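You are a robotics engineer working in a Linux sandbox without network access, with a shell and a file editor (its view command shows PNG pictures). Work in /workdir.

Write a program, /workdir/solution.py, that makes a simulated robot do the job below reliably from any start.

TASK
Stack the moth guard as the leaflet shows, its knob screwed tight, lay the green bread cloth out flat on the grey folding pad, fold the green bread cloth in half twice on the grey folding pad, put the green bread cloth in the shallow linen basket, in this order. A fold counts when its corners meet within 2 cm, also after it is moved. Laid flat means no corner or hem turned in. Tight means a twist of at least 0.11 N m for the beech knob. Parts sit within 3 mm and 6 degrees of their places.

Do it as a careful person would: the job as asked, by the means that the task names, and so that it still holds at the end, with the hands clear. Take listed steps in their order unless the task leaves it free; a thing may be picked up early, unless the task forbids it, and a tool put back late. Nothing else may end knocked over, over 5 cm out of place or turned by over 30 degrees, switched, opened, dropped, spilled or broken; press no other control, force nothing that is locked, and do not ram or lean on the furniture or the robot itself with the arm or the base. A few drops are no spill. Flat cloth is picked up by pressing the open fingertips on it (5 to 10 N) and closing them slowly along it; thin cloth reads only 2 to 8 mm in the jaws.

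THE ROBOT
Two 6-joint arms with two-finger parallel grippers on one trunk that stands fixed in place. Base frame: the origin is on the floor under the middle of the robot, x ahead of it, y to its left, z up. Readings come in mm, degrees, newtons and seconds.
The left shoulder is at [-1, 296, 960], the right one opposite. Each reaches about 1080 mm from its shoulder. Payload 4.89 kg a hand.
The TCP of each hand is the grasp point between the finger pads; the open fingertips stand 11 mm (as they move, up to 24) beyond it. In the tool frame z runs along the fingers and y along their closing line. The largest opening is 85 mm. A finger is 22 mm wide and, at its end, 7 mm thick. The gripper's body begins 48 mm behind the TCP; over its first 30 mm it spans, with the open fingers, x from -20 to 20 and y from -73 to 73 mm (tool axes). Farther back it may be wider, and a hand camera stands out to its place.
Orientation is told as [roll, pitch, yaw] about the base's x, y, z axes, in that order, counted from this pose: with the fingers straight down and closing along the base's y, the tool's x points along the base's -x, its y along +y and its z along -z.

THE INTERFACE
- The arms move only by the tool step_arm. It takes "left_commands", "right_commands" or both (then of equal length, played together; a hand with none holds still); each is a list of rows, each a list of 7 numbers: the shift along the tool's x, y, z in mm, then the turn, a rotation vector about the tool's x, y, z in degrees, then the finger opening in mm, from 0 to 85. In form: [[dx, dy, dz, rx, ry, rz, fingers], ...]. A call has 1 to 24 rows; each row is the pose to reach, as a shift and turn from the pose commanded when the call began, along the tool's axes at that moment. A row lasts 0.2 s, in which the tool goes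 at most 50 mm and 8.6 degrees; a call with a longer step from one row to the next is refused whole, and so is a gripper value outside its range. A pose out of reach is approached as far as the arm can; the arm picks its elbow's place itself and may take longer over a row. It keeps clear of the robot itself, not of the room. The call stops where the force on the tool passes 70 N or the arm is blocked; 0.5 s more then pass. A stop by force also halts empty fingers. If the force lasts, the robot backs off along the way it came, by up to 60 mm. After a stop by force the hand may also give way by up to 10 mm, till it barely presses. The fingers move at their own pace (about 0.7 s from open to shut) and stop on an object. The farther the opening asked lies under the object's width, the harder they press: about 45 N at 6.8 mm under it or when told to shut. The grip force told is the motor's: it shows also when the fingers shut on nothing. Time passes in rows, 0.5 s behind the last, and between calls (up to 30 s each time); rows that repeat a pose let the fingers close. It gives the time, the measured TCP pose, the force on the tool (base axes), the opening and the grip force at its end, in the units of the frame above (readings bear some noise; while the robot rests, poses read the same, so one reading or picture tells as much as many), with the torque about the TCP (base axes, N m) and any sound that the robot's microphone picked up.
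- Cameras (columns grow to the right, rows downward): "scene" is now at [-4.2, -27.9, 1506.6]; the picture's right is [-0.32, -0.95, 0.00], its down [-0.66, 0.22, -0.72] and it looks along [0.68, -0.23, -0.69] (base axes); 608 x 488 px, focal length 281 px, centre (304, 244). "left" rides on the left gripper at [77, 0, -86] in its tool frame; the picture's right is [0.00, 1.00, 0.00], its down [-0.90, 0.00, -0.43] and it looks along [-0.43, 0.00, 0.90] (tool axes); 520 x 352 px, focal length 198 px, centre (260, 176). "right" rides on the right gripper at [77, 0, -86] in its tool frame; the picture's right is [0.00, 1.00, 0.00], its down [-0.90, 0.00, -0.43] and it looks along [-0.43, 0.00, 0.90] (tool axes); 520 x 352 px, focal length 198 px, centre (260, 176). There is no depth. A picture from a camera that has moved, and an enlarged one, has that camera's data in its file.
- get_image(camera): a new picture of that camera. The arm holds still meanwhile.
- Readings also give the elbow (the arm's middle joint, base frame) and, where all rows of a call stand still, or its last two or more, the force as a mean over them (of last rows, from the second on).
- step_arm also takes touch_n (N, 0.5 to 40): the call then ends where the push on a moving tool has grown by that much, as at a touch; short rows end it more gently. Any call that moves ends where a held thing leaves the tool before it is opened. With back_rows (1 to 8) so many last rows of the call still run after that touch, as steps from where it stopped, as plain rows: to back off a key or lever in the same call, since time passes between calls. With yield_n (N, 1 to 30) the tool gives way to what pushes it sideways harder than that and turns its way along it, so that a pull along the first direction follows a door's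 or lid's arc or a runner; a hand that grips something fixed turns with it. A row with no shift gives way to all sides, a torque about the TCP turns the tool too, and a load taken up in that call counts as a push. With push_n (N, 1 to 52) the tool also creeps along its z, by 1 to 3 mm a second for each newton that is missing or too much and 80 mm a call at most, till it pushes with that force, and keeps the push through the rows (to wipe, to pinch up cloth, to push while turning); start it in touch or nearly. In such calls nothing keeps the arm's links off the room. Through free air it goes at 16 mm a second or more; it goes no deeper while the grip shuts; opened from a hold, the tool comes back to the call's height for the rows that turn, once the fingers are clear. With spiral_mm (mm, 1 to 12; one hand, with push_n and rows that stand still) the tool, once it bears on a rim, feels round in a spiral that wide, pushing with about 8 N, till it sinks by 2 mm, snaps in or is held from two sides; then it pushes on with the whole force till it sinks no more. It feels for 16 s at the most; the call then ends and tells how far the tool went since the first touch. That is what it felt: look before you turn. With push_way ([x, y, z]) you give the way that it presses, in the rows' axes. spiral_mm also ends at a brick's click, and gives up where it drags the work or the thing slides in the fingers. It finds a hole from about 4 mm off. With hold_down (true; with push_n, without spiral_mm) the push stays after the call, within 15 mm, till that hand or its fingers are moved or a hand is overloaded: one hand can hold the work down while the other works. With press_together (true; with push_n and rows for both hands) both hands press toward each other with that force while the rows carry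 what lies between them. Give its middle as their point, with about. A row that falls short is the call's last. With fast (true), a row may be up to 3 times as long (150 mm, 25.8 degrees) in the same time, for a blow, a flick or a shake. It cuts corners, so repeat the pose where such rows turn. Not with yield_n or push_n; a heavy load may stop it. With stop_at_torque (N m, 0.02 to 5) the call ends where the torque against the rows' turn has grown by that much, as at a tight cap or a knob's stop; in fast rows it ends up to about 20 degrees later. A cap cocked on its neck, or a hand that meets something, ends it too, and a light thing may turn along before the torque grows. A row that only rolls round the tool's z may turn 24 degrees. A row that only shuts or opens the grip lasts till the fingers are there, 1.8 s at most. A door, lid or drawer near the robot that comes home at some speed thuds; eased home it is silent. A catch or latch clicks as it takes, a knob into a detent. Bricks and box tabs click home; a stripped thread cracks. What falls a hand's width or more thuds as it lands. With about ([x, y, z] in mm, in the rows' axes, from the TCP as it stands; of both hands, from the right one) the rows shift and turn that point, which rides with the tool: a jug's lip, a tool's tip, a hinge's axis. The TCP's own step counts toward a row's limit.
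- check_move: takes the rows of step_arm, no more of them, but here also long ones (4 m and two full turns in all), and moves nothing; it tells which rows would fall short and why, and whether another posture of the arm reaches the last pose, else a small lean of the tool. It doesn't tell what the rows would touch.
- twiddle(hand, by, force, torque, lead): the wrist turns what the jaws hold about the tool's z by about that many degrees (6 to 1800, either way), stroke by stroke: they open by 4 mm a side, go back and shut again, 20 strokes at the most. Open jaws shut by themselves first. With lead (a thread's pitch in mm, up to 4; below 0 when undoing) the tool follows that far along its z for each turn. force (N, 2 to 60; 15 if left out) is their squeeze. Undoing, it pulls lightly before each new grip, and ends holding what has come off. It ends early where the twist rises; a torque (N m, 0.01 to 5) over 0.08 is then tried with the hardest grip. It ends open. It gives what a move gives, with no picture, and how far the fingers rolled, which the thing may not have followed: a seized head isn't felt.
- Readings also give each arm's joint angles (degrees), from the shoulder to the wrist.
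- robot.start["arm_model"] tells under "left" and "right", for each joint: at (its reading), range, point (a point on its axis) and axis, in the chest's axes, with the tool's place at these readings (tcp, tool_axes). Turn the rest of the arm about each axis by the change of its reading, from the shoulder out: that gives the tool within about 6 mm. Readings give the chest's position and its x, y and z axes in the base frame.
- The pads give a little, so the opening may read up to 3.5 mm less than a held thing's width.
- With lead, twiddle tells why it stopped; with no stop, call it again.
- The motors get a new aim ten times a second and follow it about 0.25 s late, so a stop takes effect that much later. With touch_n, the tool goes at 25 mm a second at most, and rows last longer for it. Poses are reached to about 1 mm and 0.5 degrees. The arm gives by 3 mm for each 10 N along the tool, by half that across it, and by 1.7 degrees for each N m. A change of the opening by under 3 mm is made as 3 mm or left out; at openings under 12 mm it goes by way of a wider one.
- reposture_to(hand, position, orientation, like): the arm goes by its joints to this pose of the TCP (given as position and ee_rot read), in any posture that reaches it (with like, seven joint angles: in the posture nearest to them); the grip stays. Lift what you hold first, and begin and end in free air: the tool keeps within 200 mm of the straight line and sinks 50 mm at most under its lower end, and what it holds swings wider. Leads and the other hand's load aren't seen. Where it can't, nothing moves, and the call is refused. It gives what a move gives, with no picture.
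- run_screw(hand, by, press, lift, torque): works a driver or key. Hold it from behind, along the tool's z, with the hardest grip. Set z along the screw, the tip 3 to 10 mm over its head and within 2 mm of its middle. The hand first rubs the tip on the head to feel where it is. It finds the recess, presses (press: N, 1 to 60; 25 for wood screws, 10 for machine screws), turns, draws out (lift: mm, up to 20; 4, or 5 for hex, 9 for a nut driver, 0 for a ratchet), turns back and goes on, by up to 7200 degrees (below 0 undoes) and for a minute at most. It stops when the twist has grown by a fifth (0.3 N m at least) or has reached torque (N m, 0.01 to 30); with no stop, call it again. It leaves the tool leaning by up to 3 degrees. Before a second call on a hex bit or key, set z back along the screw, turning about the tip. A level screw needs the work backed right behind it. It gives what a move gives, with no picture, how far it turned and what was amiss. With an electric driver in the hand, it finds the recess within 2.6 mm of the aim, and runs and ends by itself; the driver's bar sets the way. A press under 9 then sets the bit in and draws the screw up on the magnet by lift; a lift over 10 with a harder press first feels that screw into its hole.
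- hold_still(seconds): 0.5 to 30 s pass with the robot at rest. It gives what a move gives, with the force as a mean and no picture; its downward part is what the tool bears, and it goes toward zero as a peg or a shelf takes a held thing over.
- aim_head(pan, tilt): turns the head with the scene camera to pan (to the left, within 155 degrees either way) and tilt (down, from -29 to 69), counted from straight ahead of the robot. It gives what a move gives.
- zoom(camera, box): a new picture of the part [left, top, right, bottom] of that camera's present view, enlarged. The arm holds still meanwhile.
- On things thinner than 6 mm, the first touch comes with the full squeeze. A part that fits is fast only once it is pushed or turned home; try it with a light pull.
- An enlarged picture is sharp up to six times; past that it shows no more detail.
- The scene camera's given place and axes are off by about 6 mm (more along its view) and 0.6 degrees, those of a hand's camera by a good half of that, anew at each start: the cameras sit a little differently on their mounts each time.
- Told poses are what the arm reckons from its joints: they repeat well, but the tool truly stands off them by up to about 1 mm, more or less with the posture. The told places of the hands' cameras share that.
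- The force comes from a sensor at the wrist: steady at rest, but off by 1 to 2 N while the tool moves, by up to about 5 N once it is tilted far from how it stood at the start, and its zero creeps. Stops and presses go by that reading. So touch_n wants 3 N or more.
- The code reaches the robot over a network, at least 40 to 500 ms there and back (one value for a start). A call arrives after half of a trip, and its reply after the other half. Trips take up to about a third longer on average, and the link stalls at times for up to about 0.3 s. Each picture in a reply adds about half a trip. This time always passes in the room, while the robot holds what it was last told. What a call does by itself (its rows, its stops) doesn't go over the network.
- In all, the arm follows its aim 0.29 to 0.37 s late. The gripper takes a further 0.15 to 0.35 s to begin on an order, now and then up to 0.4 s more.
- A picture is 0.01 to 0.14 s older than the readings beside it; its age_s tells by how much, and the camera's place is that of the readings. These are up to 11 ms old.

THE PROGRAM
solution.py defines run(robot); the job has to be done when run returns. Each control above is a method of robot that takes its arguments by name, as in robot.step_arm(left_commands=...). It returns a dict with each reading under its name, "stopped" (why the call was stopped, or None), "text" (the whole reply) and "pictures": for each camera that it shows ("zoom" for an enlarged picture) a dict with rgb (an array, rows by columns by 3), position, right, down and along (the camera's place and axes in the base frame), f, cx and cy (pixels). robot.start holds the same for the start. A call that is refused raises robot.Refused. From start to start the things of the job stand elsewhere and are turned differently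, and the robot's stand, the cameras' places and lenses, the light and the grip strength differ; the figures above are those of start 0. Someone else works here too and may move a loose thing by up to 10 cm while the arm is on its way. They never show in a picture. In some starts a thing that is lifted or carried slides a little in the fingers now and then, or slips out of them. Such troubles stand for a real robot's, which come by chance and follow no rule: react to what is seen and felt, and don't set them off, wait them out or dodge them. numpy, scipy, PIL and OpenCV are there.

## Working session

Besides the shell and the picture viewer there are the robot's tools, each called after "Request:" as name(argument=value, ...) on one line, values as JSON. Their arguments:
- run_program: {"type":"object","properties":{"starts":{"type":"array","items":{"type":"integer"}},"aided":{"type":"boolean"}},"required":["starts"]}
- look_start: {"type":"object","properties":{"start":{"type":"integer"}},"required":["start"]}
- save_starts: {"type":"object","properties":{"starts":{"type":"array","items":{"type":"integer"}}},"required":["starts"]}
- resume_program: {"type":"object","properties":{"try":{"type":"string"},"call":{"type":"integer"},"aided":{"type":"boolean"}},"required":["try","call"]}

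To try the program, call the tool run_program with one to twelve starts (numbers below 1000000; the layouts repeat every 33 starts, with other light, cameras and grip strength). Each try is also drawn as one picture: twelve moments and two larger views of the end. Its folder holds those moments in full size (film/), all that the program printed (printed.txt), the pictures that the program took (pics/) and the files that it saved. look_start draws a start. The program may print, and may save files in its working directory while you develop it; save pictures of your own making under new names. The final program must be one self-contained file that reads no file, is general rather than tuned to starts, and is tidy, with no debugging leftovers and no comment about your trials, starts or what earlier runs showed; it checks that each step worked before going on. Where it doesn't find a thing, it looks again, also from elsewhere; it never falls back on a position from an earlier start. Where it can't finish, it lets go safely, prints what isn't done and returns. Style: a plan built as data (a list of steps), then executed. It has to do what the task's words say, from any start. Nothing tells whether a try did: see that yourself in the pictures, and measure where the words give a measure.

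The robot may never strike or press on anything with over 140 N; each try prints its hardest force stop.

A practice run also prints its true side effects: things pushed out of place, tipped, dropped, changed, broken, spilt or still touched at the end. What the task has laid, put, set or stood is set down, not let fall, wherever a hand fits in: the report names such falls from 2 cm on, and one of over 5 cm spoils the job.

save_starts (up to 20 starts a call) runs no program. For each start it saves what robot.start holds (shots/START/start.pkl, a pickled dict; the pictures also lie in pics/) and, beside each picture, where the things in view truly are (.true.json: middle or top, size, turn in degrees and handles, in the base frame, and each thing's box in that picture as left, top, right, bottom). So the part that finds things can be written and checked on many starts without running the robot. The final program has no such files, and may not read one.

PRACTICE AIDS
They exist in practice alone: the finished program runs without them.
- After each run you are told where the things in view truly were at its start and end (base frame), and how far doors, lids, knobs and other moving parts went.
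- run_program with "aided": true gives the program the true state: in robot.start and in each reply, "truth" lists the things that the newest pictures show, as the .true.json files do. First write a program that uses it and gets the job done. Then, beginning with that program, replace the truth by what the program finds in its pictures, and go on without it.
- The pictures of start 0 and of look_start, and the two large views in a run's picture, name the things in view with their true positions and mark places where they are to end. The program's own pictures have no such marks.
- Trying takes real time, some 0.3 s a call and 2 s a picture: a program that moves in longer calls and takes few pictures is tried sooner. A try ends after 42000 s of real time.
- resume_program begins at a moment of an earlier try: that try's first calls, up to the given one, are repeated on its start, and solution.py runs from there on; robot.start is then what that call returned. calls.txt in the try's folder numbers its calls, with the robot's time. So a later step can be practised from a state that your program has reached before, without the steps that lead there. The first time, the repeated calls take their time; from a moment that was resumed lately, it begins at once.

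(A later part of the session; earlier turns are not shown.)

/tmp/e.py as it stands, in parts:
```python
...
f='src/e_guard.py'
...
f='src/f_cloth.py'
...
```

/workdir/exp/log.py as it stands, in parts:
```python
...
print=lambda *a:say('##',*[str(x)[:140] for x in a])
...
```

```bash
cd /workdir && cat src/a_base.py src/dev.py exp/all.py src/h_plan.py
```

```text
import copy
import math
import random
from collections import namedtuple
from contextlib import suppress
from functools import partial
from itertools import permutations

import cv2
import numpy as np
from scipy import ndimage
from scipy.spatial.transform import Rotation

UP = np.array([0.0, 0.0, 1.0])
FINGERS_DOWN = np.diag([-1.0, 1.0, -1.0])
HANDS = ("left", "right")
SIDES = {"left": 1, "right": -1}
BASKET_HEIGHT = 46.0


class Miss(Exception):
    """An attempt at a step did not work out."""


class Slip(Miss):
    """What was between the fingers has left them."""


class Undone(Miss):
    """The result of the step before no longer holds."""


# ---------------------------------------------------------------- geometry

def unit(v):
    v = np.asarray(v, float)
    return v / max(np.linalg.norm(v), 1e-9)


def norm(v):
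    return float(np.linalg.norm(v))


def at_height(p, z):
    return np.array([p[0], p[1], z], float)


def heading(deg):
    return np.array([math.cos(math.radians(deg)), math.sin(math.radians(deg)), 0.0])


def bearing(v):
    return math.degrees(math.atan2(v[1], v[0]))


def wrap(deg, period=360.0):
    return (deg + period / 2) % period - period / 2


def turn(axis, deg):
    return Rotation.from_rotvec(unit(axis) * deg, degrees=True).as_matrix()


def turn_vector(matrix):
    return Rotation.from_matrix(matrix).as_rotvec(degrees=True)


def tool_axes(yaw, lean=0.0, toward=None):
    """Fingers down and turned by yaw, then leaned so that they point toward a bearing."""
    axes = turn(UP, yaw) @ FINGERS_DOWN
    if lean:
        axes = turn(np.cross(heading(yaw if toward is None else toward), UP), lean) @ axes
    return axes


def finger_length(opening):
    """How far the fingertips stand beyond the TCP."""
    return 24 - 13 * (opening / 85) ** 1.9


class Frame:
    """A level frame, turned by a yaw."""

    def __init__(self, centre, yaw):
        self.centre, self.yaw = centre, yaw
        self.x, self.y = heading(yaw), heading(yaw + 90)

    def at(self, x, y, z=0.0):
        return self.centre + x * self.x + y * self.y + z * UP

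    def local(self, points):
        return (np.asarray(points)[..., :2] - self.centre[:2]) @ np.array([self.x[:2], self.y[:2]]).T


class Picture:
    """A camera picture with its pinhole model."""

    def __init__(self, data):
        self.rgb = np.ascontiguousarray(data["rgb"])
        self.position = np.array(data["position"], float)
        self.axes = np.array([unit(data[k]) for k in ("right", "down", "along")])
        self.f = float(data["f"])
        self.centre = np.array([data["cx"], data["cy"]], float) - 0.5
        self.size = np.array(self.rgb.shape[1::-1])
        self.free = np.ones(self.rgb.shape[:2], bool)

    def pixel(self, points):
        local = (np.asarray(points, float) - self.position) @ self.axes.T
        return self.centre + self.f * local[..., :2] / np.maximum(local[..., 2:], 1e-3)

    def box(self, point, radius):
        """The part of the picture that shows a ball."""
        sight = unit(point - self.position)
        marks = self.pixel([point + s * radius * unit(np.cross(sight, a)) for a in self.axes[:2] for s in (1, -1)])
        size = self.size * np.clip((np.ptp(marks, axis=0) / self.size).max(), 1 / 6, 0.98)
        corner = np.clip((marks.min(0) + marks.max(0) - size) / 2, 0, self.size - size)
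        return [round(float(v)) for v in (*corner, *(corner + size))]

    def hide_hand(self, p, axes, opening):
        """Marks the pixels that the camera's own gripper covers."""
        half, tip = opening / 2, finger_length(opening)
        blocks = [(12, [(half - 1, tip + 1), (half + 8, tip + 1), (half - 1, tip - 40), (half + 9, tip - 40)]),
                  (19, [(half + 2, tip - 24), (half + 16, tip - 24), (half - 6, tip - 44), (8, -56), (73, -56)]),
                  (20, [(0, -46), (40, -46), (0, -70), (73, -70)])]
        covered = np.zeros(self.free.shape, np.uint8)
        for depth, outline in blocks:
            for side in (1, -1):
                corners = np.array([(x, side * y, z) for y, z in outline for x in (depth, -depth)])
                cv2.fillConvexPoly(covered, cv2.convexHull(self.pixel(p + corners @ axes.T).astype(np.int32)), 1)
        self.free = covered == 0


# ---------------------------------------------------------------- the arms

class Reach:
    """Inverse kinematics of one arm in the posture that it starts in."""

    def __init__(self, model, chest):
        point, axis = np.array(model["point"], float), np.array(model["axis"], float)
        self.base = point[0] + chest
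        self.range = np.array(model["range"], float)
        across = unit(axis[1])
        flat = lambda v: v - across * (v @ across)
        self.upper, self.fore = norm(flat(point[3] - point[1])), norm(flat(point[4] - point[3]))
        self.offset = (point[5] - point[0]) @ across
        self.side = np.sign(self.offset)
        tcp, along = np.array(model["tcp"], float), np.array(model["tool_axes"], float)[2]
        self.hand = (tcp - point[5]) @ along
        self.wrist = abs((tcp - point[5]) @ unit(axis[5]))

    def solve(self, p, axes):
        """The spare reach in mm and the joint angles, with the places of the wrist."""
        centre = p - self.hand * axes[:, 2]
        d = centre - self.base
        radius = max(norm(d[:2]), abs(self.offset) + 1)
        azimuth = bearing(d) - math.degrees(math.asin(self.offset / radius))
        out, across = heading(azimuth), heading(azimuth + 90)
        w = unit(np.cross(axes[:, 2], across))
        joint = centre - self.wrist * w
        x, z = (joint - self.base) @ out, joint[2] - self.base[2]
        span = math.hypot(x, z)
        cosine = (span ** 2 - self.upper ** 2 - self.fore ** 2) / (2 * self.upper * self.fore)
        elbow = math.acos(np.clip(cosine, -1, 1))
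        inner = math.atan2(self.fore * math.sin(elbow), self.upper + self.fore * math.cos(elbow))
        shoulder = 90 - math.degrees(math.atan2(z, x) + inner)
        pitch = shoulder + math.degrees(elbow) + math.degrees(math.atan2(w[2], w @ out))
        roll = 90 - self.side * math.degrees(math.asin(np.clip(axes[:, 2] @ across, -1, 1)))
        spin = self.side * math.degrees(math.atan2(w @ axes[:, 1], -w @ axes[:, 0]))
        angles = np.array([self.side * azimuth, shoulder, 0, math.degrees(elbow), pitch, roll, spin])
        return self.upper + self.fore - span, angles, centre, joint - self.offset * across

    def margin(self, p, axes):
        """How comfortably a pose is reached; below zero it is not."""
        spare, angles, _, _ = self.solve(np.asarray(p, float), axes)
        room = np.minimum(angles - self.range[:, 0], self.range[:, 1] - angles)[[0, 1, 4, 5, 6]]
        return min(spare - 6, 3 * (room.min() - 4), 3 * (66 - abs(angles[5] - 90)), 3 * (156 - angles[3]))

    def nearest(self, p, axes, spare=4):
        """The place, drawn toward the shoulder as far as it is out of reach."""
        return p + 1.3 * min(0, self.solve(p, axes)[0] - spare) * unit(at_height(p - self.base, 0))

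    def between(self, start, end):
        """Poses on the straight line from one pose to another that turn the wrist within its range."""
        ends = []
        for p, axes in (start, end):
            a = self.solve(p, axes)[1]
            ends.append(np.radians([self.side * a[0], a[4] - a[1] - a[3], self.side * (90 - a[5]), self.side * a[6]]))
        count = math.ceil(np.abs(ends[1] - ends[0]).max() / math.radians(35))
        poses = []
        for t in np.arange(1, count) / max(count, 1):
            azimuth, pitch, roll, spin = ends[0] + t * (ends[1] - ends[0])
            out = heading(math.degrees(azimuth))
            across = np.cross(UP, out)
            w = math.cos(pitch) * out + math.sin(pitch) * UP
            z = math.sin(roll) * across + math.cos(roll) * np.cross(across, w)
            x = -math.cos(spin) * w - math.sin(spin) * np.cross(z, w)
            p, axes = start[0] + t * (end[0] - start[0]), np.column_stack([x, np.cross(z, x), z])
            poses.append((self.nearest(p, axes, 20), axes))
        return poses + [end]

    def balls(self, p, axes, opening):
        """Balls (centre and radius) that cover the hand, its camera and the wrist."""
        tip, half = finger_length(opening), opening / 2
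        hand = [(0, 0, -72, 30), (0, 0, -108, 40), (0, 0, -150, 41), (0, 0, -195, 43), (0, 0, -250, 52),
                (50, 0, -100, 13), (82, 0, -97, 22)]
        for s in (1, -1):
            hand += [(6, s * (half + 3), tip - 6, 6), (-6, s * (half + 3), tip - 6, 6), (0, s * half, tip - 20, 11),
                     (0, s * (half + 8), tip - 40, 14), (0, s * (0.7 * half + 22), -42, 20),
                     (0, s * (0.4 * half + 36), -62, 21)]
        hand = np.array(hand, float)
        _, angles, centre, joint = self.solve(p, axes)
        across = self.offset * heading(self.side * angles[0] + 90)
        wrist = [(*(joint + t * across), 52) for t in (0, 0.5, 1)] + [(*(joint + across + centre) / 2, 44)]
        return np.vstack([np.column_stack([p + hand[:, :3] @ axes.T, hand[:, 3]]), wrist])


class Body:
    """The robot's controls in terms of poses in the base frame."""

    def __init__(self, robot):
        self.robot = robot
        self.state = dict(robot.start)
        chest = np.array(self.state["chest position"], float)
        self.reach = {h: Reach(self.state["arm_model"][h], chest) for h in HANDS}
        self.aim = {h: self.pose(h) for h in HANDS}
        self.opening = {h: min(85.0, self.width(h)) for h in HANDS}
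        self.first = {h: (Picture(robot.start["pictures"][h]), self.pose(h), self.width(h)) for h in HANDS}
        self.camera_offset = {h: np.zeros(3) for h in HANDS}
        self.scene = Picture(robot.start["pictures"]["scene"])

    def pose(self, hand):
        angles = self.state[hand + "_ee_rot"]
        axes = Rotation.from_euler("xyz", angles, degrees=True).as_matrix() @ FINGERS_DOWN
        return np.array(self.state[hand + "_position"], float), axes

    def width(self, hand):
        return float(self.state[hand + "_grip_width"])

    def force(self, hand):
        return np.array(self.state[hand + "_wrist_force"], float)

    def call(self, name, **arguments):
        try:
            reply = getattr(self.robot, name)(**{key: value for key, value in arguments.items() if value is not None})
        except self.robot.Refused as refusal:
            raise Miss(f"{name} was refused: {refusal}") from None
        self.state.update(reply)
        return reply

    def commands(self, poses):
        """Rows for the robot; poses maps a hand to its rows (position, axes, opening)."""
        commands = {}
        for hand, rows in poses.items():
            p0, axes0 = self.aim[hand]
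            commands[hand + "_commands"] = [
                [round(float(v), 3) for v in (*(axes0.T @ (p - p0)), *turn_vector(axes0.T @ axes), opening)]
                for p, axes, opening in rows]
        return commands

    def reaches(self, hand, way):
        """Whether the robot reckons that a hand gets through some waypoints."""
        return f"{hand} hand would fall short" not in self.call("check_move", **self.commands({hand: way}))

    def play(self, poses, **options):
        """Moves through rows in one call."""
        reply = self.call("step_arm", **self.commands(poses), **options)
        bent = reply["stopped"] or any(k in options for k in ("push_n", "yield_n"))
        for hand, rows in poses.items():
            p, axes, self.opening[hand] = rows[-1]
            here, facing = self.pose(hand)
            astray = norm(here - p) > 3 or norm(turn_vector(facing.T @ axes)) > 2
            self.aim[hand] = (here, facing) if bent or astray else (np.array(p, float), axes)
        if reply["stopped"] and "asked" not in reply["stopped"]:
            raise (Slip if "left the tool" in reply["stopped"] else Miss)(reply["stopped"])
        return reply

    def travel(self, ways, pace=42.0, **options):
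        """Moves hands together through waypoints (position, axes, opening); None keeps a value."""
        last = {h: (*self.aim[h], self.opening[h]) for h in ways}
        rows = {h: [] for h in ways}
        for leg in range(max(map(len, ways.values()))):
            goal = {h: tuple(old if new is None else new for old, new in zip(last[h], way[min(leg, len(way) - 1)]))
                    for h, way in ways.items()}
            swing = {h: turn_vector(last[h][1].T @ goal[h][1]) for h in ways}
            count = 1
            for h in ways:
                shift = norm(goal[h][0] - last[h][0])
                spin = 22 if shift < 1e-3 and norm(swing[h][:2]) < 1e-3 else 8
                count = max(count, math.ceil(max(shift / pace, norm(swing[h]) / spin) - 1e-6))
            for h in ways:
                for t in np.arange(1, count + 1) / count:
                    rows[h].append((last[h][0] + t * (goal[h][0] - last[h][0]),
                                    last[h][1] @ Rotation.from_rotvec(t * swing[h], degrees=True).as_matrix(),
                                    goal[h][2]))
            last = goal
        total = len(next(iter(rows.values())))
        chunk = math.ceil(total / math.ceil(total / 24))
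        for first in range(0, total, chunk):
            reply = self.play({h: r[first:first + chunk] for h, r in rows.items()}, **options)
            if reply["stopped"]:
                break
            if any(norm(self.pose(h)[0] - r[first:first + chunk][-1][0]) > 20 for h, r in rows.items()):
                raise Miss("a hand did not reach its place")
        return reply

    def route(self, hand, stops):
        """Waypoints through the stops (position, axes, opening) that keep the wrist within its range."""
        way, last = [], self.aim[hand]
        for p, axes, opening in stops:
            goal = (last[0] if p is None else p, last[1] if axes is None else axes)
            way += [(*pose, opening) for pose in self.reach[hand].between(last, goal)]
            last = goal
        return way

    def go(self, hand, p=None, axes=None, opening=None, **options):
        return self.travel({hand: self.route(hand, [(p, axes, opening)])}, **options)

    def camera(self, hand, pose):
        """Where a hand's camera is, and its axes, with the tool at a pose."""
        picture, (p, axes), _ = self.first[hand]
        change = pose[1] @ axes.T
        return pose[0] + change @ (picture.position - p) + pose[1] @ self.camera_offset[hand], picture.axes @ change.T

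    def look(self, camera, point=None, radius=None):
        """A new picture, enlarged round a point if one is given."""
        whole = self.scene
        if camera in HANDS:
            p, axes = self.pose(camera)
            whole = copy.copy(self.first[camera][0])
            whole.position, whole.axes = self.camera(camera, (p, axes))
        if point is None:
            picture = Picture(self.call("get_image", camera=camera)["pictures"][camera])
        else:
            picture = Picture(self.call("zoom", camera=camera, box=whole.box(point, radius))["pictures"]["zoom"])
        if camera in HANDS:
            picture.position += axes @ self.camera_offset[camera]
            picture.hide_hand(p, axes, self.width(camera))
        return picture

# ---- dev helpers
import time as _time, json as _json
_T0=_time.time()
def _fmt(x):
    if isinstance(x,(np.ndarray,list,tuple)):
        try: return str(np.round(np.array(x,float),1).tolist()).replace(' ','').replace('.0,',',').replace('.0]',']')
        except Exception: return str(x)
    if isinstance(x,(float,np.floating)): return f"{x:.2f}"
    return str(x)
def say(*a):
    with open('log.txt','a') as f: f.write(f"[{_time.time()-_T0:4.0f}|{_N[0]}|{_N[1]:.0f}s] "+' '.join(_fmt(x) for x in a)+'\n')
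_N=[0,0.0]
_call=Body.call
def _logged(self,name,**kw):
    r=_call(self,name,**kw)
    _N[0]+=1; _N[1]=self.state.get('time_s',0)
    rec={'n':_N[0],'name':name,'opt':{k:v for k,v in kw.items() if 'commands' not in k}}
    rec.update({k:v for k,v in r.items() if k not in('pictures','text')})
    with open('calls.jsonl','a') as f: f.write(_json.dumps(rec,default=lambda o:np.asarray(o).tolist())+'\n')
    for t in {t['name'] for t in r.get('truth') or []}: _SEEN[t]=[x for x in r['truth'] if x['name']==t]
    for k,p in r['pictures'].items():
        nm=f"p{_N[0]:03d}_{kw.get('camera',k)[0]}{'z' if k=='zoom' else ''}"
        cv2.imwrite(nm+'.png',np.ascontiguousarray(p['rgb'][...,::-1]))
        meta={a:b for a,b in p.items() if a!='rgb'}; meta['truth']=r.get('truth'); meta['offset']=self.camera_offset.get(kw.get('camera')); meta['hand']=kw.get('camera'); meta['state']={a:b for a,b in self.state.items() if a.startswith(('left_','right_'))}
        _json.dump(meta,open(nm+'.json','w'),default=lambda o:np.asarray(o).tolist())
    if r['stopped'] and 'asked' not in r['stopped']: say('STOP',name,r['stopped'][:150])
    for k,v in r.items():
        if 'out of reach' in k or 'itself' in k: say('SHORT',k[:30],str(v)[:110])
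    return r
Body.call=_logged
_SEEN={}
def truth(b,name):
    t=[t for t in b.state.get('truth',[]) if t['name']==name]
    if t: _SEEN[name]=t
    return t or _SEEN.get(name,[])
def brief(b,h,tag=''):
    s=b.state
    say(tag,h[0],'p',s[h+'_position'],'F',s[h+'_wrist_force'],'w',s[h+'_grip_width'],'gf',s[h+'_grip_force'],[l[:70] for l in s['text'].split('\n') if not l.startswith(('left_','right_','chest','head','time_s','left joints','right joints','taken','stopped in','stops so'))])
def cloth(b,tag=''):
    for t in truth(b,'green bread cloth'):
        c=np.array(t['own_corners'])
        say(tag,'open',t['lies_open'],'top',t['top_z'],c,'sides',[int(norm(c[i]-c[(i+1)%4])) for i in range(4)])
        return c
def zoom_at(b,cam,ref,p,half):
    c=ref.pixel(p); h=ref.f*half/((np.array(p)-ref.position)@ref.axes[2]); asp=ref.size[0]/ref.size[1]
    box=[c[0]-h*asp,c[1]-h,c[0]+h*asp,c[1]+h]
    box=[float(np.clip(v,0,ref.size[i%2])) for i,v in enumerate(box)]
    return Picture(b.call('zoom',camera=cam,box=box)['pictures']['zoom'])
def true_pad(b):
    f=truth(b,'moth guard foot')[0]; z0=f['foot_top_z'][0]-8.5
    p=truth(b,'grey folding pad')
    if p: return np.array(p[0]['top']),p[0]['yaw']+90
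    t=truth(b,'moth guard board')[0]; yaw=t['yaw']+90
    return at_height(np.array(t['centre'])+heading(yaw)*45-heading(yaw+90)*346,z0),yaw
_init=Body.__init__
def _init2(self,robot):
    for h in HANDS+("scene",):
        if h not in robot.start['pictures']: robot.start['pictures'][h]=robot.get_image(camera=h)['pictures'][h]
    _init(self,robot)
Body.__init__=_init2
_LIMIT=5400
_c2=Body.call
def _timed(self,name,**k):
    if _time.time()-_T0>_LIMIT: raise RuntimeError('time')
    return _c2(self,name,**k)
Body.call=_timed
def _run(robot):
    room=Room(Body(robot)); plan=make_plan(room)
    for part in ([s._replace(tries=5) for s in plan[:11]],plan[11:]):
        try: say('LEFT',[s.goal[:12] for s in execute(part,room.body)][:1])
        except RuntimeError: say('TIME'); return
        except Exception: say('CRASH',_tb.format_exc()[-500:].replace('\n',' ')[-330:]); plan[3].let_go()


# ---------------------------------------------------------------- the plan

LEAFLET = [RING, CAPSULE, RING, CAPSULE, RING, CAPSULE, RING]
PATIENCE = 90 * 60
Step = namedtuple("Step", "goal action let_go tries")


def make_plan(room):
    guard, cloth = Guard(room, LEAFLET), Folder(room)
    rest = partial(room.park, *HANDS)
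    stacking = [Step(f"stack part {number}, a {kind.name}", partial(guard.stack, kind), guard.let_go, 6)
                for number, kind in enumerate(LEAFLET, 1)]
    return [
        Step("measure the hand cameras", room.calibrate, rest, 2),
        Step("find the pad and the basket", room.survey, rest, 3),
        *stacking[:2],
        Step("stand the knob clear of the growing stack", guard.stand_knob, guard.let_go, 6),
        *stacking[2:],
        Step("screw the knob tight", guard.screw_knob, guard.let_go, 6),
        Step("find the table's edge", cloth.feel_edge, cloth.let_go, 3),
        Step("lay the cloth out flat", cloth.flatten, cloth.let_go, 20),
        Step("fold the cloth in half", cloth.fold_once, cloth.let_go, 10),
        Step("fold the cloth in half again", cloth.fold_again, cloth.let_go, 7),
        Step("put the cloth in the basket", cloth.stow, cloth.let_go, 5),
    ]


def execute(plan, body):
    """Does the steps in order, going back when an earlier result is lost; gives the steps that are not done."""
    misses, index = [0] * len(plan), 0
    while index < len(plan):
        step = plan[index]
        try:
            step.action()
            index += 1
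        except Miss as miss:
            print(f"Could not {step.goal}: {miss}.")
            for _ in range(3):
                with suppress(Miss):
                    step.let_go()
                    break
            misses[index] += 1
            spent = misses[index] >= step.tries or body.state["time_s"] > PATIENCE
            index -= isinstance(miss, Undone)
            if spent:
                break
    return plan[index:]


def run(robot):
    body = Body(robot)
    left = execute(make_plan(Room(body)), body)
    print("Not done: " + "; ".join(step.goal for step in left) if left else "The job is done.")
```

```bash
cd /workdir && cat tools/calls.py; for s in 792 818 803 822; do echo == $s; grep -E "##|CRASH|LEFT|TIME|tighten" runs/054_start$s/log.txt | head -12 | cut -c1-200; done; head -c 1500 runs/054_start792/calls.jsonl
```

```text
import sys,json
d=sys.argv[1]; lo=int(sys.argv[2]) if len(sys.argv)>2 else 0; hi=int(sys.argv[3]) if len(sys.argv)>3 else 9999
for l in open(d+'/calls.jsonl'):
    r=json.loads(l)
    if not lo<=r['n']<=hi: continue
    ex={k[:110]:str(v)[:160] for k,v in r.items() if not k.startswith(('left_','right_','chest','head','time_s','left joints','right joints','taken','truth','opt','name','stopped')) and k!='n' and 'times;' not in k}
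    if len(sys.argv)<=2 and not ex: continue
    print(r['n'],r['name'],r.get('time_s'),r['opt'] if r['name']!='zoom' else '',ex or '',r.get('stopped') or '',*[f"{h[0]}:{r[h+'_position']} {r[h+'_ee_rot']} F{r[h+'_wrist_force']} w{r[h+'_grip_width']} g{r[h+'_grip_force']}".replace(', ',',') for h in('left','right') if h+'_position' in r and len(sys.argv)>2 and (len(sys.argv)<5 or sys.argv[4]==h[0])])
== 792
[1164|237|519s] tighten False 0.36
[1241|253|543s] tighten False 0.24
[1290|267|560s] tighten False 0.25
[1334|281|577s] tighten False 0.21
[1380|295|593s] tighten False 0.14
[1435|309|610s] tighten False 0.18
[1493|323|628s] tighten False 0.18
[1554|337|644s] tighten False 0.22
[1615|351|662s] tighten False 0.24
[1673|365|679s] tighten False 0.27
[1673|365|679s] ## Could not screw the knob tight: the knob does not get tight.
[1826|399|746s] tighten False 0.27
== 818
[  45|21|38s] ## Could not find the pad and the basket: the pad is not where it was seen.
[  71|30|64s] ## Could not find the pad and the basket: the pad is not where it was seen.
[  97|39|90s] ## Could not find the pad and the basket: the pad is not where it was seen.
[ 125|48|115s] ## Could not find the pad and the basket: the pad is not where it was seen.
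[ 152|57|141s] ## Could not find the pad and the basket: the pad is not where it was seen.
[ 156|58|146s] LEFT ['find the pad']
[ 156|58|146s] CRASH ^^^^^^^^^^^^^   File "solution.py", line 1966, in execute     step.action()     ~~~~~~~~~~~^^   File "solution.py", line 2055, in g     r=f(self,*a,**k)   File "solution.py", line
== 803
[ 532|198|470s] ## Could not stand the knob clear of the growing stack: no loose beech knob is in sight.
[ 755|291|718s] ## Could not stand the knob clear of the growing stack: no loose beech knob is in sight.
[ 972|386|962s] ## Could not stand the knob clear of the growing stack: a finger came down on something beside the beech knob.
[1151|473|1188s] ## Could not stand the knob clear of the growing stack: no loose beech knob is in sight.
[1330|562|1423s] ## Could not stand the knob clear of the growing stack: no loose beech knob is in sight.
[1335|564|1431s] LEFT ['stand the kn']
[2514|741|1850s] ## Could not fold the cloth in half: the corners of the cloth do not meet.
[3465|899|2213s] ## Could not fold the cloth in half: the corners of the cloth do not meet.
[3762|941|2307s] ## Could not lay the cloth out flat: the lowest corner of the cloth eludes the jaws.
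[5409|1146|2796s] TIME
== 822
[ 452|154|299s] ## Could not stack part 6, a lavender capsule: stopped in row 12 (left hand): the held thing left the tool; the commanded pose is now the measu
[ 498|168|329s] ## Could not stack part 6, a lavender capsule: no loose lavender capsule is in sight.
[ 522|180|354s] ## Could not stack part 6, a lavender capsule: no loose lavender capsule is in sight.
[ 546|192|380s] ## Could not stack part 6, a lavender capsule: no loose lavender capsule is in sight.
[ 571|204|408s] ## Could not stack part 6, a lavender capsule: no loose lavender capsule is in sight.
[ 578|206|417s] LEFT ['stack part 6']
[1790|409|878s] ## Could not lay the cloth out flat: stopped in row 10 (right hand): the held thing left the tool; the commanded pose is now the measured one.
[3174|681|1472s] LEFT []
{"n": 1, "name": "step_arm", "opt": {}, "stopped": null, "time_s": 3.2, "left_position": [439.7, 480.6, 1080.1], "left_ee_rot": [-0.2, -0.1, 0.0], "left_wrist_force": [0.0, -0.7, 0.3], "left_moment": [0.09, -0.02, 0.0], "left_grip_width": 85.1, "left_grip_force": 0.0, "left_joint angles": [-29.6, -17.8, 0.0, 114.0, 96.2, 89.7, -29.6], "left_elbow": [-48.9, 350.0, 1365.0], "right_position": [440.4, -480.1, 1080.1], "right_ee_rot": [-0.1, 0.0, 0.0], "right_wrist_force": [-0.1, -0.1, 0.1], "right_moment": [0.02, -0.01, 0.0], "right_grip_width": 85.1, "right_grip_force": 0.1, "right_joint angles": [-29.3, -17.6, 0.0, 114.0, 96.4, 90.0, -29.3], "right_elbow": [-48.9, -351.0, 1365.1], "left joints allow a turn about the tool's z of": [140.0, -200.0], "right joints allow a turn about the tool's z of": [200.0, -140.0], "chest position": [-0.0, -0.1, 960.0], "chest axes": [[1.0, 0.0001, 0.0], [-0.0001, 1.0, 0.0], [0.0, 0.0, 1.0]], "head pan, tilt": [-16.7, 43.8], "truth": [{"name":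 "moth guard foot", "centre": [761.0, -116.0, 822.0], "size": [65.0, 65.0, 142.0], "yaw": -96.0, "tilt": 0, "foot_top_z": [751.0, 893.0]}, {"name": "cedar ring", "centre": [662.0, 85.0, 754.0], "size": [48.0, 48.0, 13.0], "yaw": 116.0, "tilt": 15, "foot_top_z": [739.0, 769.0]}, {"name": "lavender capsule", "centre": [777.0, -36.0, 761.0], "size": [40.0, 40.0, 21.0], "yaw": -61.0, "tilt": 0, "foot_top_z": [751.0, 772.0]}, {"name": "cedar ring", "centre": [609.0, -9.0, 754.0], "size": [48.0, 48.0, 13.0], "yaw"
```

```bash
cd /workdir && cat > tools/mom.py <<'E'
import sys,json
d='runs/'+sys.argv[1].replace('_','_start'); lo,hi=int(sys.argv[2]),int(sys.argv[3])
for l in open(d+'/calls.jsonl'):
    r=json.loads(l)
    if lo<=r['n']<=hi and 'left_moment' in r:
        t={x['name']:x for x in r.get('truth') or []}
        k=t.get('beech knob',{}); f=t.get('moth guard foot',{})
        print(r['n'],r['name'][:5],r['time_s'],'yaw',r['left_ee_rot'][2],'z',r['left_position'][2],'M',r['left_moment'],'F',r['left_wrist_force'],'w',r['left_grip_width'],r['left_grip_force'],'RM',r['right_moment'][2],'k',k.get('yaw'),'f',f.get('yaw'),(r['stopped'] or '')[:60])
E
python3 tools/mom.py 054_792 218 256; tail -5 runs/054_start792/printed.txt; ls runs/054_start792 | grep -v "^p[0-9]"
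```

```text
218 step_ 474.6 yaw 166.3 z 913.7 M [-0.02, 0.05, 0.01] F [0.7, -0.2, 0.0] w 28.3 27.5 RM 0.03 k 116.0 f -96.0 
219 step_ 479.8 yaw 136.2 z 913.5 M [0.04, 0.03, -0.03] F [-0.7, 0.2, -0.2] w 28.3 27.9 RM 0.08 k 116.0 f -96.0 
220 step_ 484.9 yaw 166.3 z 912.6 M [-0.01, -0.08, 0.01] F [-0.9, 0.4, 0.6] w 28.3 26.9 RM 0.08 k 146.0 f -96.0 
221 step_ 490.3 yaw 136.5 z 912.9 M [0.03, 0.02, 0.0] F [0.0, 0.1, 1.4] w 28.1 27.8 RM 0.07 k 146.0 f -96.0 
222 step_ 494.6 yaw 166.1 z 911.9 M [0.02, -0.02, 0.04] F [-0.7, -0.1, 0.2] w 28.1 27.6 RM 0.05 k 176.0 f -96.0 
223 step_ 500.2 yaw 136.3 z 912.2 M [0.03, 0.07, 0.03] F [0.7, -0.7, 0.4] w 28.3 27.6 RM -0.02 k 176.0 f -96.0 
224 step_ 502.7 yaw -23.3 z 911.8 M [0.07, -0.02, -0.24] F [0.4, -0.2, 0.1] w 28.1 27.5 RM 0.24 k 12.0 f -96.0 stopped in row 9 (left hand): the torque grew by the amount 
225 step_ 506.3 yaw 137.1 z 912.0 M [0.0, 0.01, 0.07] F [-0.9, -0.3, 1.1] w 28.1 27.8 RM -0.02 k 12.0 f -96.0 
226 step_ 507.3 yaw 129.7 z 912.0 M [0.0, 0.02, 0.24] F [-0.2, -0.5, 0.1] w 28.1 27.4 RM -0.19 k 6.0 f -97.0 
227 step_ 508.4 yaw 121.6 z 912.0 M [0.0, -0.04, 0.31] F [-0.4, -0.4, 0.1] w 28.1 28.2 RM -0.24 k 0.0 f -97.0 
228 step_ 509.4 yaw 113.8 z 912.0 M [0.06, -0.02, 0.34] F [-0.2, -0.8, 0.3] w 28.3 27.4 RM -0.27 k -6.0 f -97.0 
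229 step_ 510.4 yaw 105.3 z 911.9 M [0.03, 0.03, 0.27] F [0.1, -0.3, 0.1] w 28.3 27.6 RM -0.25 k -9.0 f -97.0 
230 step_ 511.5 yaw 97.2 z 911.9 M [0.03, -0.04, 0.13] F [-0.1, -0.3, -0.1] w 28.3 28.1 RM -0.13 k -8.0 f -96.0 
231 step_ 512.5 yaw 89.5 z 911.9 M [0.0, -0.04, 0.31] F [-0.5, -0.3, 0.1] w 28.3 27.9 RM -0.28 k -9.0 f -97.0 
232 step_ 513.5 yaw 81.5 z 911.8 M [0.02, 0.02, 0.25] F [0.1, -0.3, 0.2] w 28.3 28.2 RM -0.24 k -9.0 f -97.0 
233 step_ 514.6 yaw 73.3 z 911.8 M [0.02, 0.03, 0.16] F [0.3, -0.3, 0.6] w 28.3 28.0 RM -0.13 k -9.0 f -96.0 
234 step_ 515.6 yaw 65.9 z 911.8 M [0.04, -0.01, 0.34] F [-0.3, -0.4, 0.2] w 28.3 27.9 RM -0.3 k -9.0 f -97.0 
235 step_ 516.6 yaw 57.4 z 911.7 M [0.0, -0.02, 0.24] F [0.0, -0.3, 0.5] w 28.3 28.1 RM -0.23 k -9.0 f -97.0 
236 step_ 517.7 yaw 49.3 z 911.7 M [-0.03, 0.02, 0.17] F [0.2, -0.1, 0.3] w 28.3 27.9 RM -0.17 k -9.0 f -97.0 
237 step_ 518.7 yaw 41.6 z 911.7 M [-0.01, -0.03, 0.36] F [0.0, -0.2, -0.3] w 28.3 27.5 RM -0.34 k -10.0 f -97.0 
238 step_ 521.8 yaw 166.4 z 911.4 M [0.02, -0.05, 0.23] F [-0.4, -1.0, 0.7] w 28.3 27.8 RM -0.21 k -13.0 f -97.0 
239 step_ 527.2 yaw 135.9 z 911.4 M [0.07, 0.07, 0.05] F [-0.5, -0.4, 0.7] w 28.1 27.8 RM -0.02 k -12.0 f -96.0 
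240 step_ 528.1 yaw 134.9 z 911.3 M [-0.06, -0.06, -0.27] F [-0.1, 0.3, 0.3] w 28.1 27.5 RM 0.29 k -12.0 f -96.0 stopped in row 2 (left hand): the torque grew by the amount 
241 step_ 530.5 yaw 137.4 z 911.5 M [0.01, -0.07, 0.05] F [-0.4, -0.4, 0.0] w 28.3 28.4 RM -0.03 k -12.0 f -96.0 
242 step_ 531.6 yaw 130.0 z 911.5 M [-0.08, -0.05, 0.34] F [-0.5, 0.0, 0.0] w 28.3 27.7 RM -0.25 k -13.0 f -97.0 
243 step_ 532.6 yaw 121.7 z 911.4 M [0.0, 0.02, 0.24] F [0.1, -0.3, 0.7] w 28.3 27.6 RM -0.18 k -13.0 f -97.0 
244 step_ 533.6 yaw 113.5 z 911.4 M [-0.06, -0.03, 0.18] F [-0.1, 0.2, 0.5] w 28.3 27.5 RM -0.15 k -13.0 f -96.0 
245 step_ 534.7 yaw 106.1 z 911.4 M [-0.01, -0.03, 0.36] F [-0.5, -0.3, 0.2] w 28.3 28.2 RM -0.31 k -13.0 f -97.0 
246 step_ 535.7 yaw 97.7 z 911.3 M [-0.01, -0.04, 0.24] F [-0.1, 0.0, 0.5] w 28.3 28.2 RM -0.19 k -13.0 f -97.0 
247 step_ 536.7 yaw 89.5 z 911.3 M [-0.04, -0.03, 0.21] F [-0.2, 0.0, 0.0] w 28.1 28.0 RM -0.18 k -13.0 f -97.0 
248 step_ 537.8 yaw 81.9 z 911.3 M [0.0, -0.05, 0.32] F [-0.5, -0.2, 0.6] w 28.3 27.2 RM -0.29 k -13.0 f -97.0 
249 step_ 538.8 yaw 73.7 z 911.1 M [0.03, 0.0, 0.21] F [0.0, -0.4, 0.4] w 28.3 28.0 RM -0.19 k -13.0 f -97.0 
250 step_ 539.9 yaw 65.7 z 911.1 M [0.02, -0.02, 0.23] F [-0.1, -0.1, 0.4] w 28.1 27.6 RM -0.21 k -13.0 f -97.0 
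251 step_ 540.9 yaw 57.7 z 911.1 M [0.05, -0.03, 0.3] F [-0.3, -0.4, 0.4] w 28.3 27.5 RM -0.28 k -14.0 f -97.0 
252 step_ 541.9 yaw 49.7 z 911.0 M [0.05, 0.1, 0.18] F [0.8, -0.6, 0.3] w 28.3 27.9 RM -0.17 k -14.0 f -97.0 
253 step_ 543.0 yaw 41.9 z 911.0 M [0.0, 0.0, 0.24] F [0.2, -0.4, 0.4] w 28.1 26.9 RM -0.23 k -14.0 f -97.0 
254 step_ 544.0 yaw 38.1 z 910.9 M [-0.03, 0.05, -0.13] F [0.3, 0.4, 0.5] w 28.3 27.2 RM 0.18 k -14.0 f -96.0 stopped in row 2 (left hand): the torque grew by the amount 
255 step_ 547.4 yaw 137.1 z 911.2 M [0.01, -0.05, 0.04] F [-0.8, -0.4, 0.6] w 28.3 27.4 RM -0.01 k -14.0 f -97.0 
256 step_ 548.5 yaw 129.4 z 911.2 M [-0.01, 0.04, 0.34] F [-0.1, -0.7, -0.2] w 28.3 27.5 RM -0.26 k -14.0 f -97.0 
calls.jsonl
calls.txt
film
film.png
log.txt
pics
printed.txt
solution.py
state.txt
```

```bash
cd /workdir && grep -l -i "crack" runs/054_*/calls.jsonl; cat src/b_room.py; cat tools/off.py tools/lib.py; head -30 runs/054_start818/log.txt | cut -c1-220
```

```text
# ---------------------------------------------------------------- the table and what stands on it

class Room:
    """The table, pad and basket; what a hand must keep clear of is listed as upright posts (x, y, top, radius)."""

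    def __init__(self, body):
        self.body = body
        self.z = np.mean([body.pose(h)[0][2] for h in HANDS]) - 320
        self.pad = self.basket = None
        self.posts = {}

    def clearance(self, hand, p, axes, opening, ignore=()):
        """The gap in mm between a hand at a pose and the nearest thing."""
        balls = self.body.reach[hand].balls(np.asarray(p, float), axes, opening)
        gap = (balls[:, 2] - balls[:, 3])[balls[:, 3] > 15].min() - self.z
        posts = [post for name, group in self.posts.items() if name not in ignore for post in group]
        if posts:
            posts = np.array(posts, float)
            beside = np.linalg.norm(balls[:, None, :2] - posts[:, :2], axis=-1) - posts[:, 3]
            above = balls[:, 2:3] - posts[:, 2]
            apart = np.where((beside > 0) & (above > 0), np.hypot(beside, above), np.maximum(beside, above))
            gap = min(gap, (apart - balls[:, 3:]).min())
        return float(gap)

    def ease(self, hand, poses, opening, ignore=()):
        """The least of spare reach and clearance over some poses; below zero they will not do."""
        return min(min(self.body.reach[hand].margin(p, axes), self.clearance(hand, p, axes, opening, ignore))
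                   for p, axes in poses)

    def twist(self, hand, pose):
        """How far the wrist has to roll to get to a pose."""
        solve = self.body.reach[hand].solve
        return abs(solve(*pose)[1][6] - solve(*self.body.aim[hand])[1][6])

    def over(self, hand, p, axes, opening=None, height=225):
        """Waypoints up to a height above the table, across and down to a pose."""
        here, facing = self.body.aim[hand]
        stops = []
        for place, turned, wide in ((here, facing, None), (p, axes, opening)):
            if place[2] < self.z + height - 10:
                stops.append((self.body.reach[hand].nearest(at_height(place, self.z + height), turned), turned, wide))
        return self.body.route(hand, stops + [(p, axes, opening)])

    def hop(self, hand, p, axes, opening=None, height=225, **options):
        return self.body.travel({hand: self.over(hand, p, axes, opening, height)}, **options)

    def berth(self, hand):
        """A place out of the way, in front of the hand's own shoulder."""
        reach = self.body.reach[hand]
        return at_height(reach.base + [380, -60 * reach.side, 0], self.z + 330)

    def park(self, *hands):
        ways = {hand: self.over(hand, self.berth(hand), tool_axes(0), 85) for hand in hands
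                if norm(self.body.aim[hand][0] - self.berth(hand)) > 40}
        if ways:
            self.body.travel(ways)

    def view(self, hand, point, distance, radius=None, leans=(-6, 4, -16, 14, -26, 24, -38, 36), yaws=range(-180, 180, 30)):
        """A picture of a point from as nearly above as the hand gets."""
        poses = []
        for lean in leans:
            for yaw in yaws:
                axes = tool_axes(yaw, lean)
                camera = self.body.camera(hand, (np.zeros(3), axes))[0]
                pose = point - distance * (axes @ unit([-0.115, 0, 1])) - camera, axes
                cost = abs(lean + 6) + 0.08 * self.twist(hand, pose) - 10 * min(0, self.ease(hand, [pose], 85) - 8)
                poses.append((cost, pose))
        self.hop(hand, *min(poses, key=lambda option: option[0])[1], 85)
        return self.body.look(hand, point, radius) if radius else self.body.look(hand)

    def sweep(self, point, height=450):
        """Two enlarged pictures from one place of the right hand's camera that together show the whole pad."""
        body, pictures = self.body, []
        stances = [tool_axes(self.pad.yaw, lean) for lean in (-8, 12)]
        stances = [(body.camera("right", (np.zeros(3), axes))[0], axes) for axes in stances]
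        eye = point - 95 * self.pad.x + height * UP
        for camera, axes in 2 * stances:
            eye = body.reach["right"].nearest(eye - camera, axes, 8) + camera
        for (camera, axes), ahead in zip(stances, (-135, 100)):
            self.hop("right", eye - camera, axes, 85)
            pictures.append(body.look("right", point + ahead * self.pad.x, 195))
        return pictures

    def green_heaps(self, picture, near, half):
        """The middles of green patches on the table, the largest first."""
        plan = Plan(picture, at_height(near, self.z + 30), half, 4.0)
        green = tint(plan.rgb, "green")
        mask = plan.seen & (green - ndimage.median_filter(green[::8, ::8], 15).repeat(8, 0).repeat(8, 1)
                            [:len(green), :len(green)] > 0.14)
        labels, count = ndimage.label(opened(closed(mask, 3), 4))
        patches = sorted((plan.xy[labels == k + 1] for k in range(count)), key=len, reverse=True)
        return [patch for patch in patches if len(patch) > 250]

    def calibrate(self):
        """Finds where the hand cameras sit, from their own fingers seen against several backgrounds."""
        body = self.body
        self.park(*HANDS)
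        views = {h: [body.first[h]] for h in HANDS}
        body.camera_offset = {h: np.zeros(3) for h in HANDS}
        for yaw in (110, 55, -50, 0):
            body.travel({h: [(None, tool_axes(yaw * body.reach[h].side), 85)] for h in HANDS})
            for hand in HANDS:
                views[hand].append((body.look(hand), body.pose(hand), body.width(hand)))
        body.camera_offset = {h: camera_offset(views[h]) for h in HANDS}

    def survey(self):
        """Finds the table's height, the pad under the cloth and the basket."""
        self.park(*HANDS)
        heaps = self.green_heaps(self.body.look("scene"), np.array([520.0, 0, 0]), 680)
        ahead = [np.array([760.0, y, self.z]) for y in (-300, -80, -520)]
        for near in [at_height(heap.mean(0), self.z) for heap in heaps[:2]] + ahead:
            pictures = [self.view("right", near + [-70, y, 0], 500, leans=(0, 10, 20, 30), yaws=(0,)) for y in (0, -240)]
            z = table_height(pictures, near, self.z + np.arange(-130, 130, 4.0))
            pad = Square(pictures[0], at_height(near, z), 190, (415, 475), "slate")
            heaps = self.green_heaps(pictures[0], pad.centre, 300)
            if pad.score > 0.2 and heaps:
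                break
        else:
            raise Miss("the pad with the cloth is not in sight")
        self.posts["cloth"] = [(*xy, z + 85, 16) for xy in heaps[0][::24]]
        self.z = z
        self.z = self.touch(pad)
        pad = self.pad = Square(pictures[0], at_height(pad.centre, self.z), 40, (415, 475), "slate")
        self.posts["leaflet"] = [(*pad.at(pad.half + back, y)[:2], self.z + top, 30) for y in range(-304, 305, 38)
                                 for back, top in ((-50, 60), (-25, 130), (0, 200), (30, 280))]
        self.basket = Frame(pad.at(0, -pad.half - 160, BASKET_HEIGHT), pad.yaw)
        if not self.see_basket(pictures[1]):
            self.find_basket()
        self.park("right")

    def see_basket(self, picture):
        """Notes where the basket is, if a picture shows it."""
        basket = Square(picture, self.basket.centre, 190, (220, 315), "brown")
        if basket.score < 0.38:
            return False
        self.basket = basket
        edge = np.linspace(-1, 1, 17) * basket.half
        self.posts["basket"] = [(*basket.at(*xy)[:2], self.z + BASKET_HEIGHT + 5, 9) for along in edge
                                for side in edge[[0, -1]] for xy in ((along, side), (side, along))]
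        return True

    def find_basket(self):
        for shift in ((0, 0), (-80, 60), (80, -60), (-60, -120)):
            if self.see_basket(self.view("right", self.basket.at(*shift), 400)):
                return
        raise Miss("the basket is not in sight")

    def touch(self, pad):
        """The pad's height, felt on a bare spot."""
        axes = tool_axes(0)
        spots = [pad.at(x, y, finger_length(0)) for x in (-180, -120, -50) for y in range(-120, 121, 40)]
        spot = max(spots, key=lambda p: self.ease("right", [(p, axes)], 0))
        self.hop("right", spot + 24 * UP, axes, 0)
        if not self.body.go("right", spot - 48 * UP, touch_n=3, pace=2)["stopped"]:
            raise Miss("the pad is not where it was seen")
        return self.body.pose("right")[0][2] - finger_length(0)
import sys,pickle,types; sys.path.insert(0,'tools')
from lib import *
g=load('a_base.py','c_see.py','d_outline.py','b_room.py','e_guard.py','f_cloth.py','g_fold.py','h_plan.py'); globals().update(g)
def _fr(c,y,h):
    f=Frame(c,y); f.half=h; f.score=1; return f
def state(run,n):
    d='/workdir/runs/'+run.replace('_','_start'); s=int(run.split('_')[1])
    st=pickle.load(open(f'/workdir/shots/{s%33}/start.pkl','rb')); b=Body(types.SimpleNamespace(start=st)); room=Room(b); G=Guard(room,LEAFLET); C=Folder(room)
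    S=eval([l.split(' ',1)[1] for l in open(d+'/state.txt') if int(l.split(' ',1)[0])<=n][-1])
    for o,x in zip((room,G,C,b),S): vars(o).update(x)
    for l in open(d+'/calls.jsonl'):
        r=json.loads(l)
        if r['n']<=n: b.state.update(r)
    b.aim={h:b.pose(h) for h in HANDS}
    return b,room,G,C
import json,glob,os,sys,pickle
import numpy as np, cv2
def load(*parts):
    g={}
    for p in parts: exec(compile(open('/workdir/src/'+p).read(),p,'exec'),g)
    return g
def pic(g,f):
    m=json.load(open(f[:-4]+'.json')); m['rgb']=cv2.imread(f)[...,::-1]
    p=g['Picture'](m); p.meta=m
    if m.get('offset') is not None:
        st=m['state']; h=m['hand']; ax=g['Rotation'].from_euler('xyz',st[h+'_ee_rot'],degrees=True).as_matrix()@g['FINGERS_DOWN']
        p.position=p.position+ax@m['offset']; p.hide_hand(np.array(st[h+'_position']),ax,st[h+'_grip_width'])
    return p
def tile(ims,cols,out='/workdir/view/a.png',scale=1):
    ims=[i if i.ndim==3 else np.dstack([i]*3) for i in ims]
    h=max(i.shape[0] for i in ims); w=max(i.shape[1] for i in ims)
    ims=[np.pad(i,((0,h-i.shape[0]),(0,w-i.shape[1]),(0,0))) for i in ims]
    while len(ims)%cols: ims.append(ims[0]*0)
    im=np.vstack([np.hstack(ims[i:i+cols]) for i in range(0,len(ims),cols)]).astype(np.uint8)
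    if scale!=1: im=cv2.resize(im,None,fx=scale,fy=scale,interpolation=cv2.INTER_AREA)
    cv2.imwrite(out,im[...,::-1])
def label(im,t,y=14):
    cv2.putText(im,t,(3,y),0,0.45,(0,0,0),3); cv2.putText(im,t,(3,y),0,0.45,(255,255,0),1); return im
def things(s):
    T={}
    for c in ['scene','left','right']:
        for x in json.load(open(f'/workdir/shots/{s%33}/pics/000_{c}.true.json'))['things']:
            T[(x['name'],tuple(x.get('centre',x.get('top'))))]=x
    o={}
    for k,x in T.items(): o.setdefault(k[0],[]).append(x)
    return o
[  45|21|38s] ## Could not find the pad and the basket: the pad is not where it was seen.
[  71|30|64s] ## Could not find the pad and the basket: the pad is not where it was seen.
[  97|39|90s] ## Could not find the pad and the basket: the pad is not where it was seen.
[ 125|48|115s] ## Could not find the pad and the basket: the pad is not where it was seen.
[ 152|57|141s] ## Could not find the pad and the basket: the pad is not where it was seen.
[ 156|58|146s] LEFT ['find the pad']
[ 156|58|146s] CRASH ^^^^^^^^^^^^^   File "solution.py", line 1966, in execute     step.action()     ~~~~~~~~~~~^^   File "solution.py", line 2055, in g     r=f(self,*a,**k)   File "solution.py", line 1417, in feel_edge 
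```

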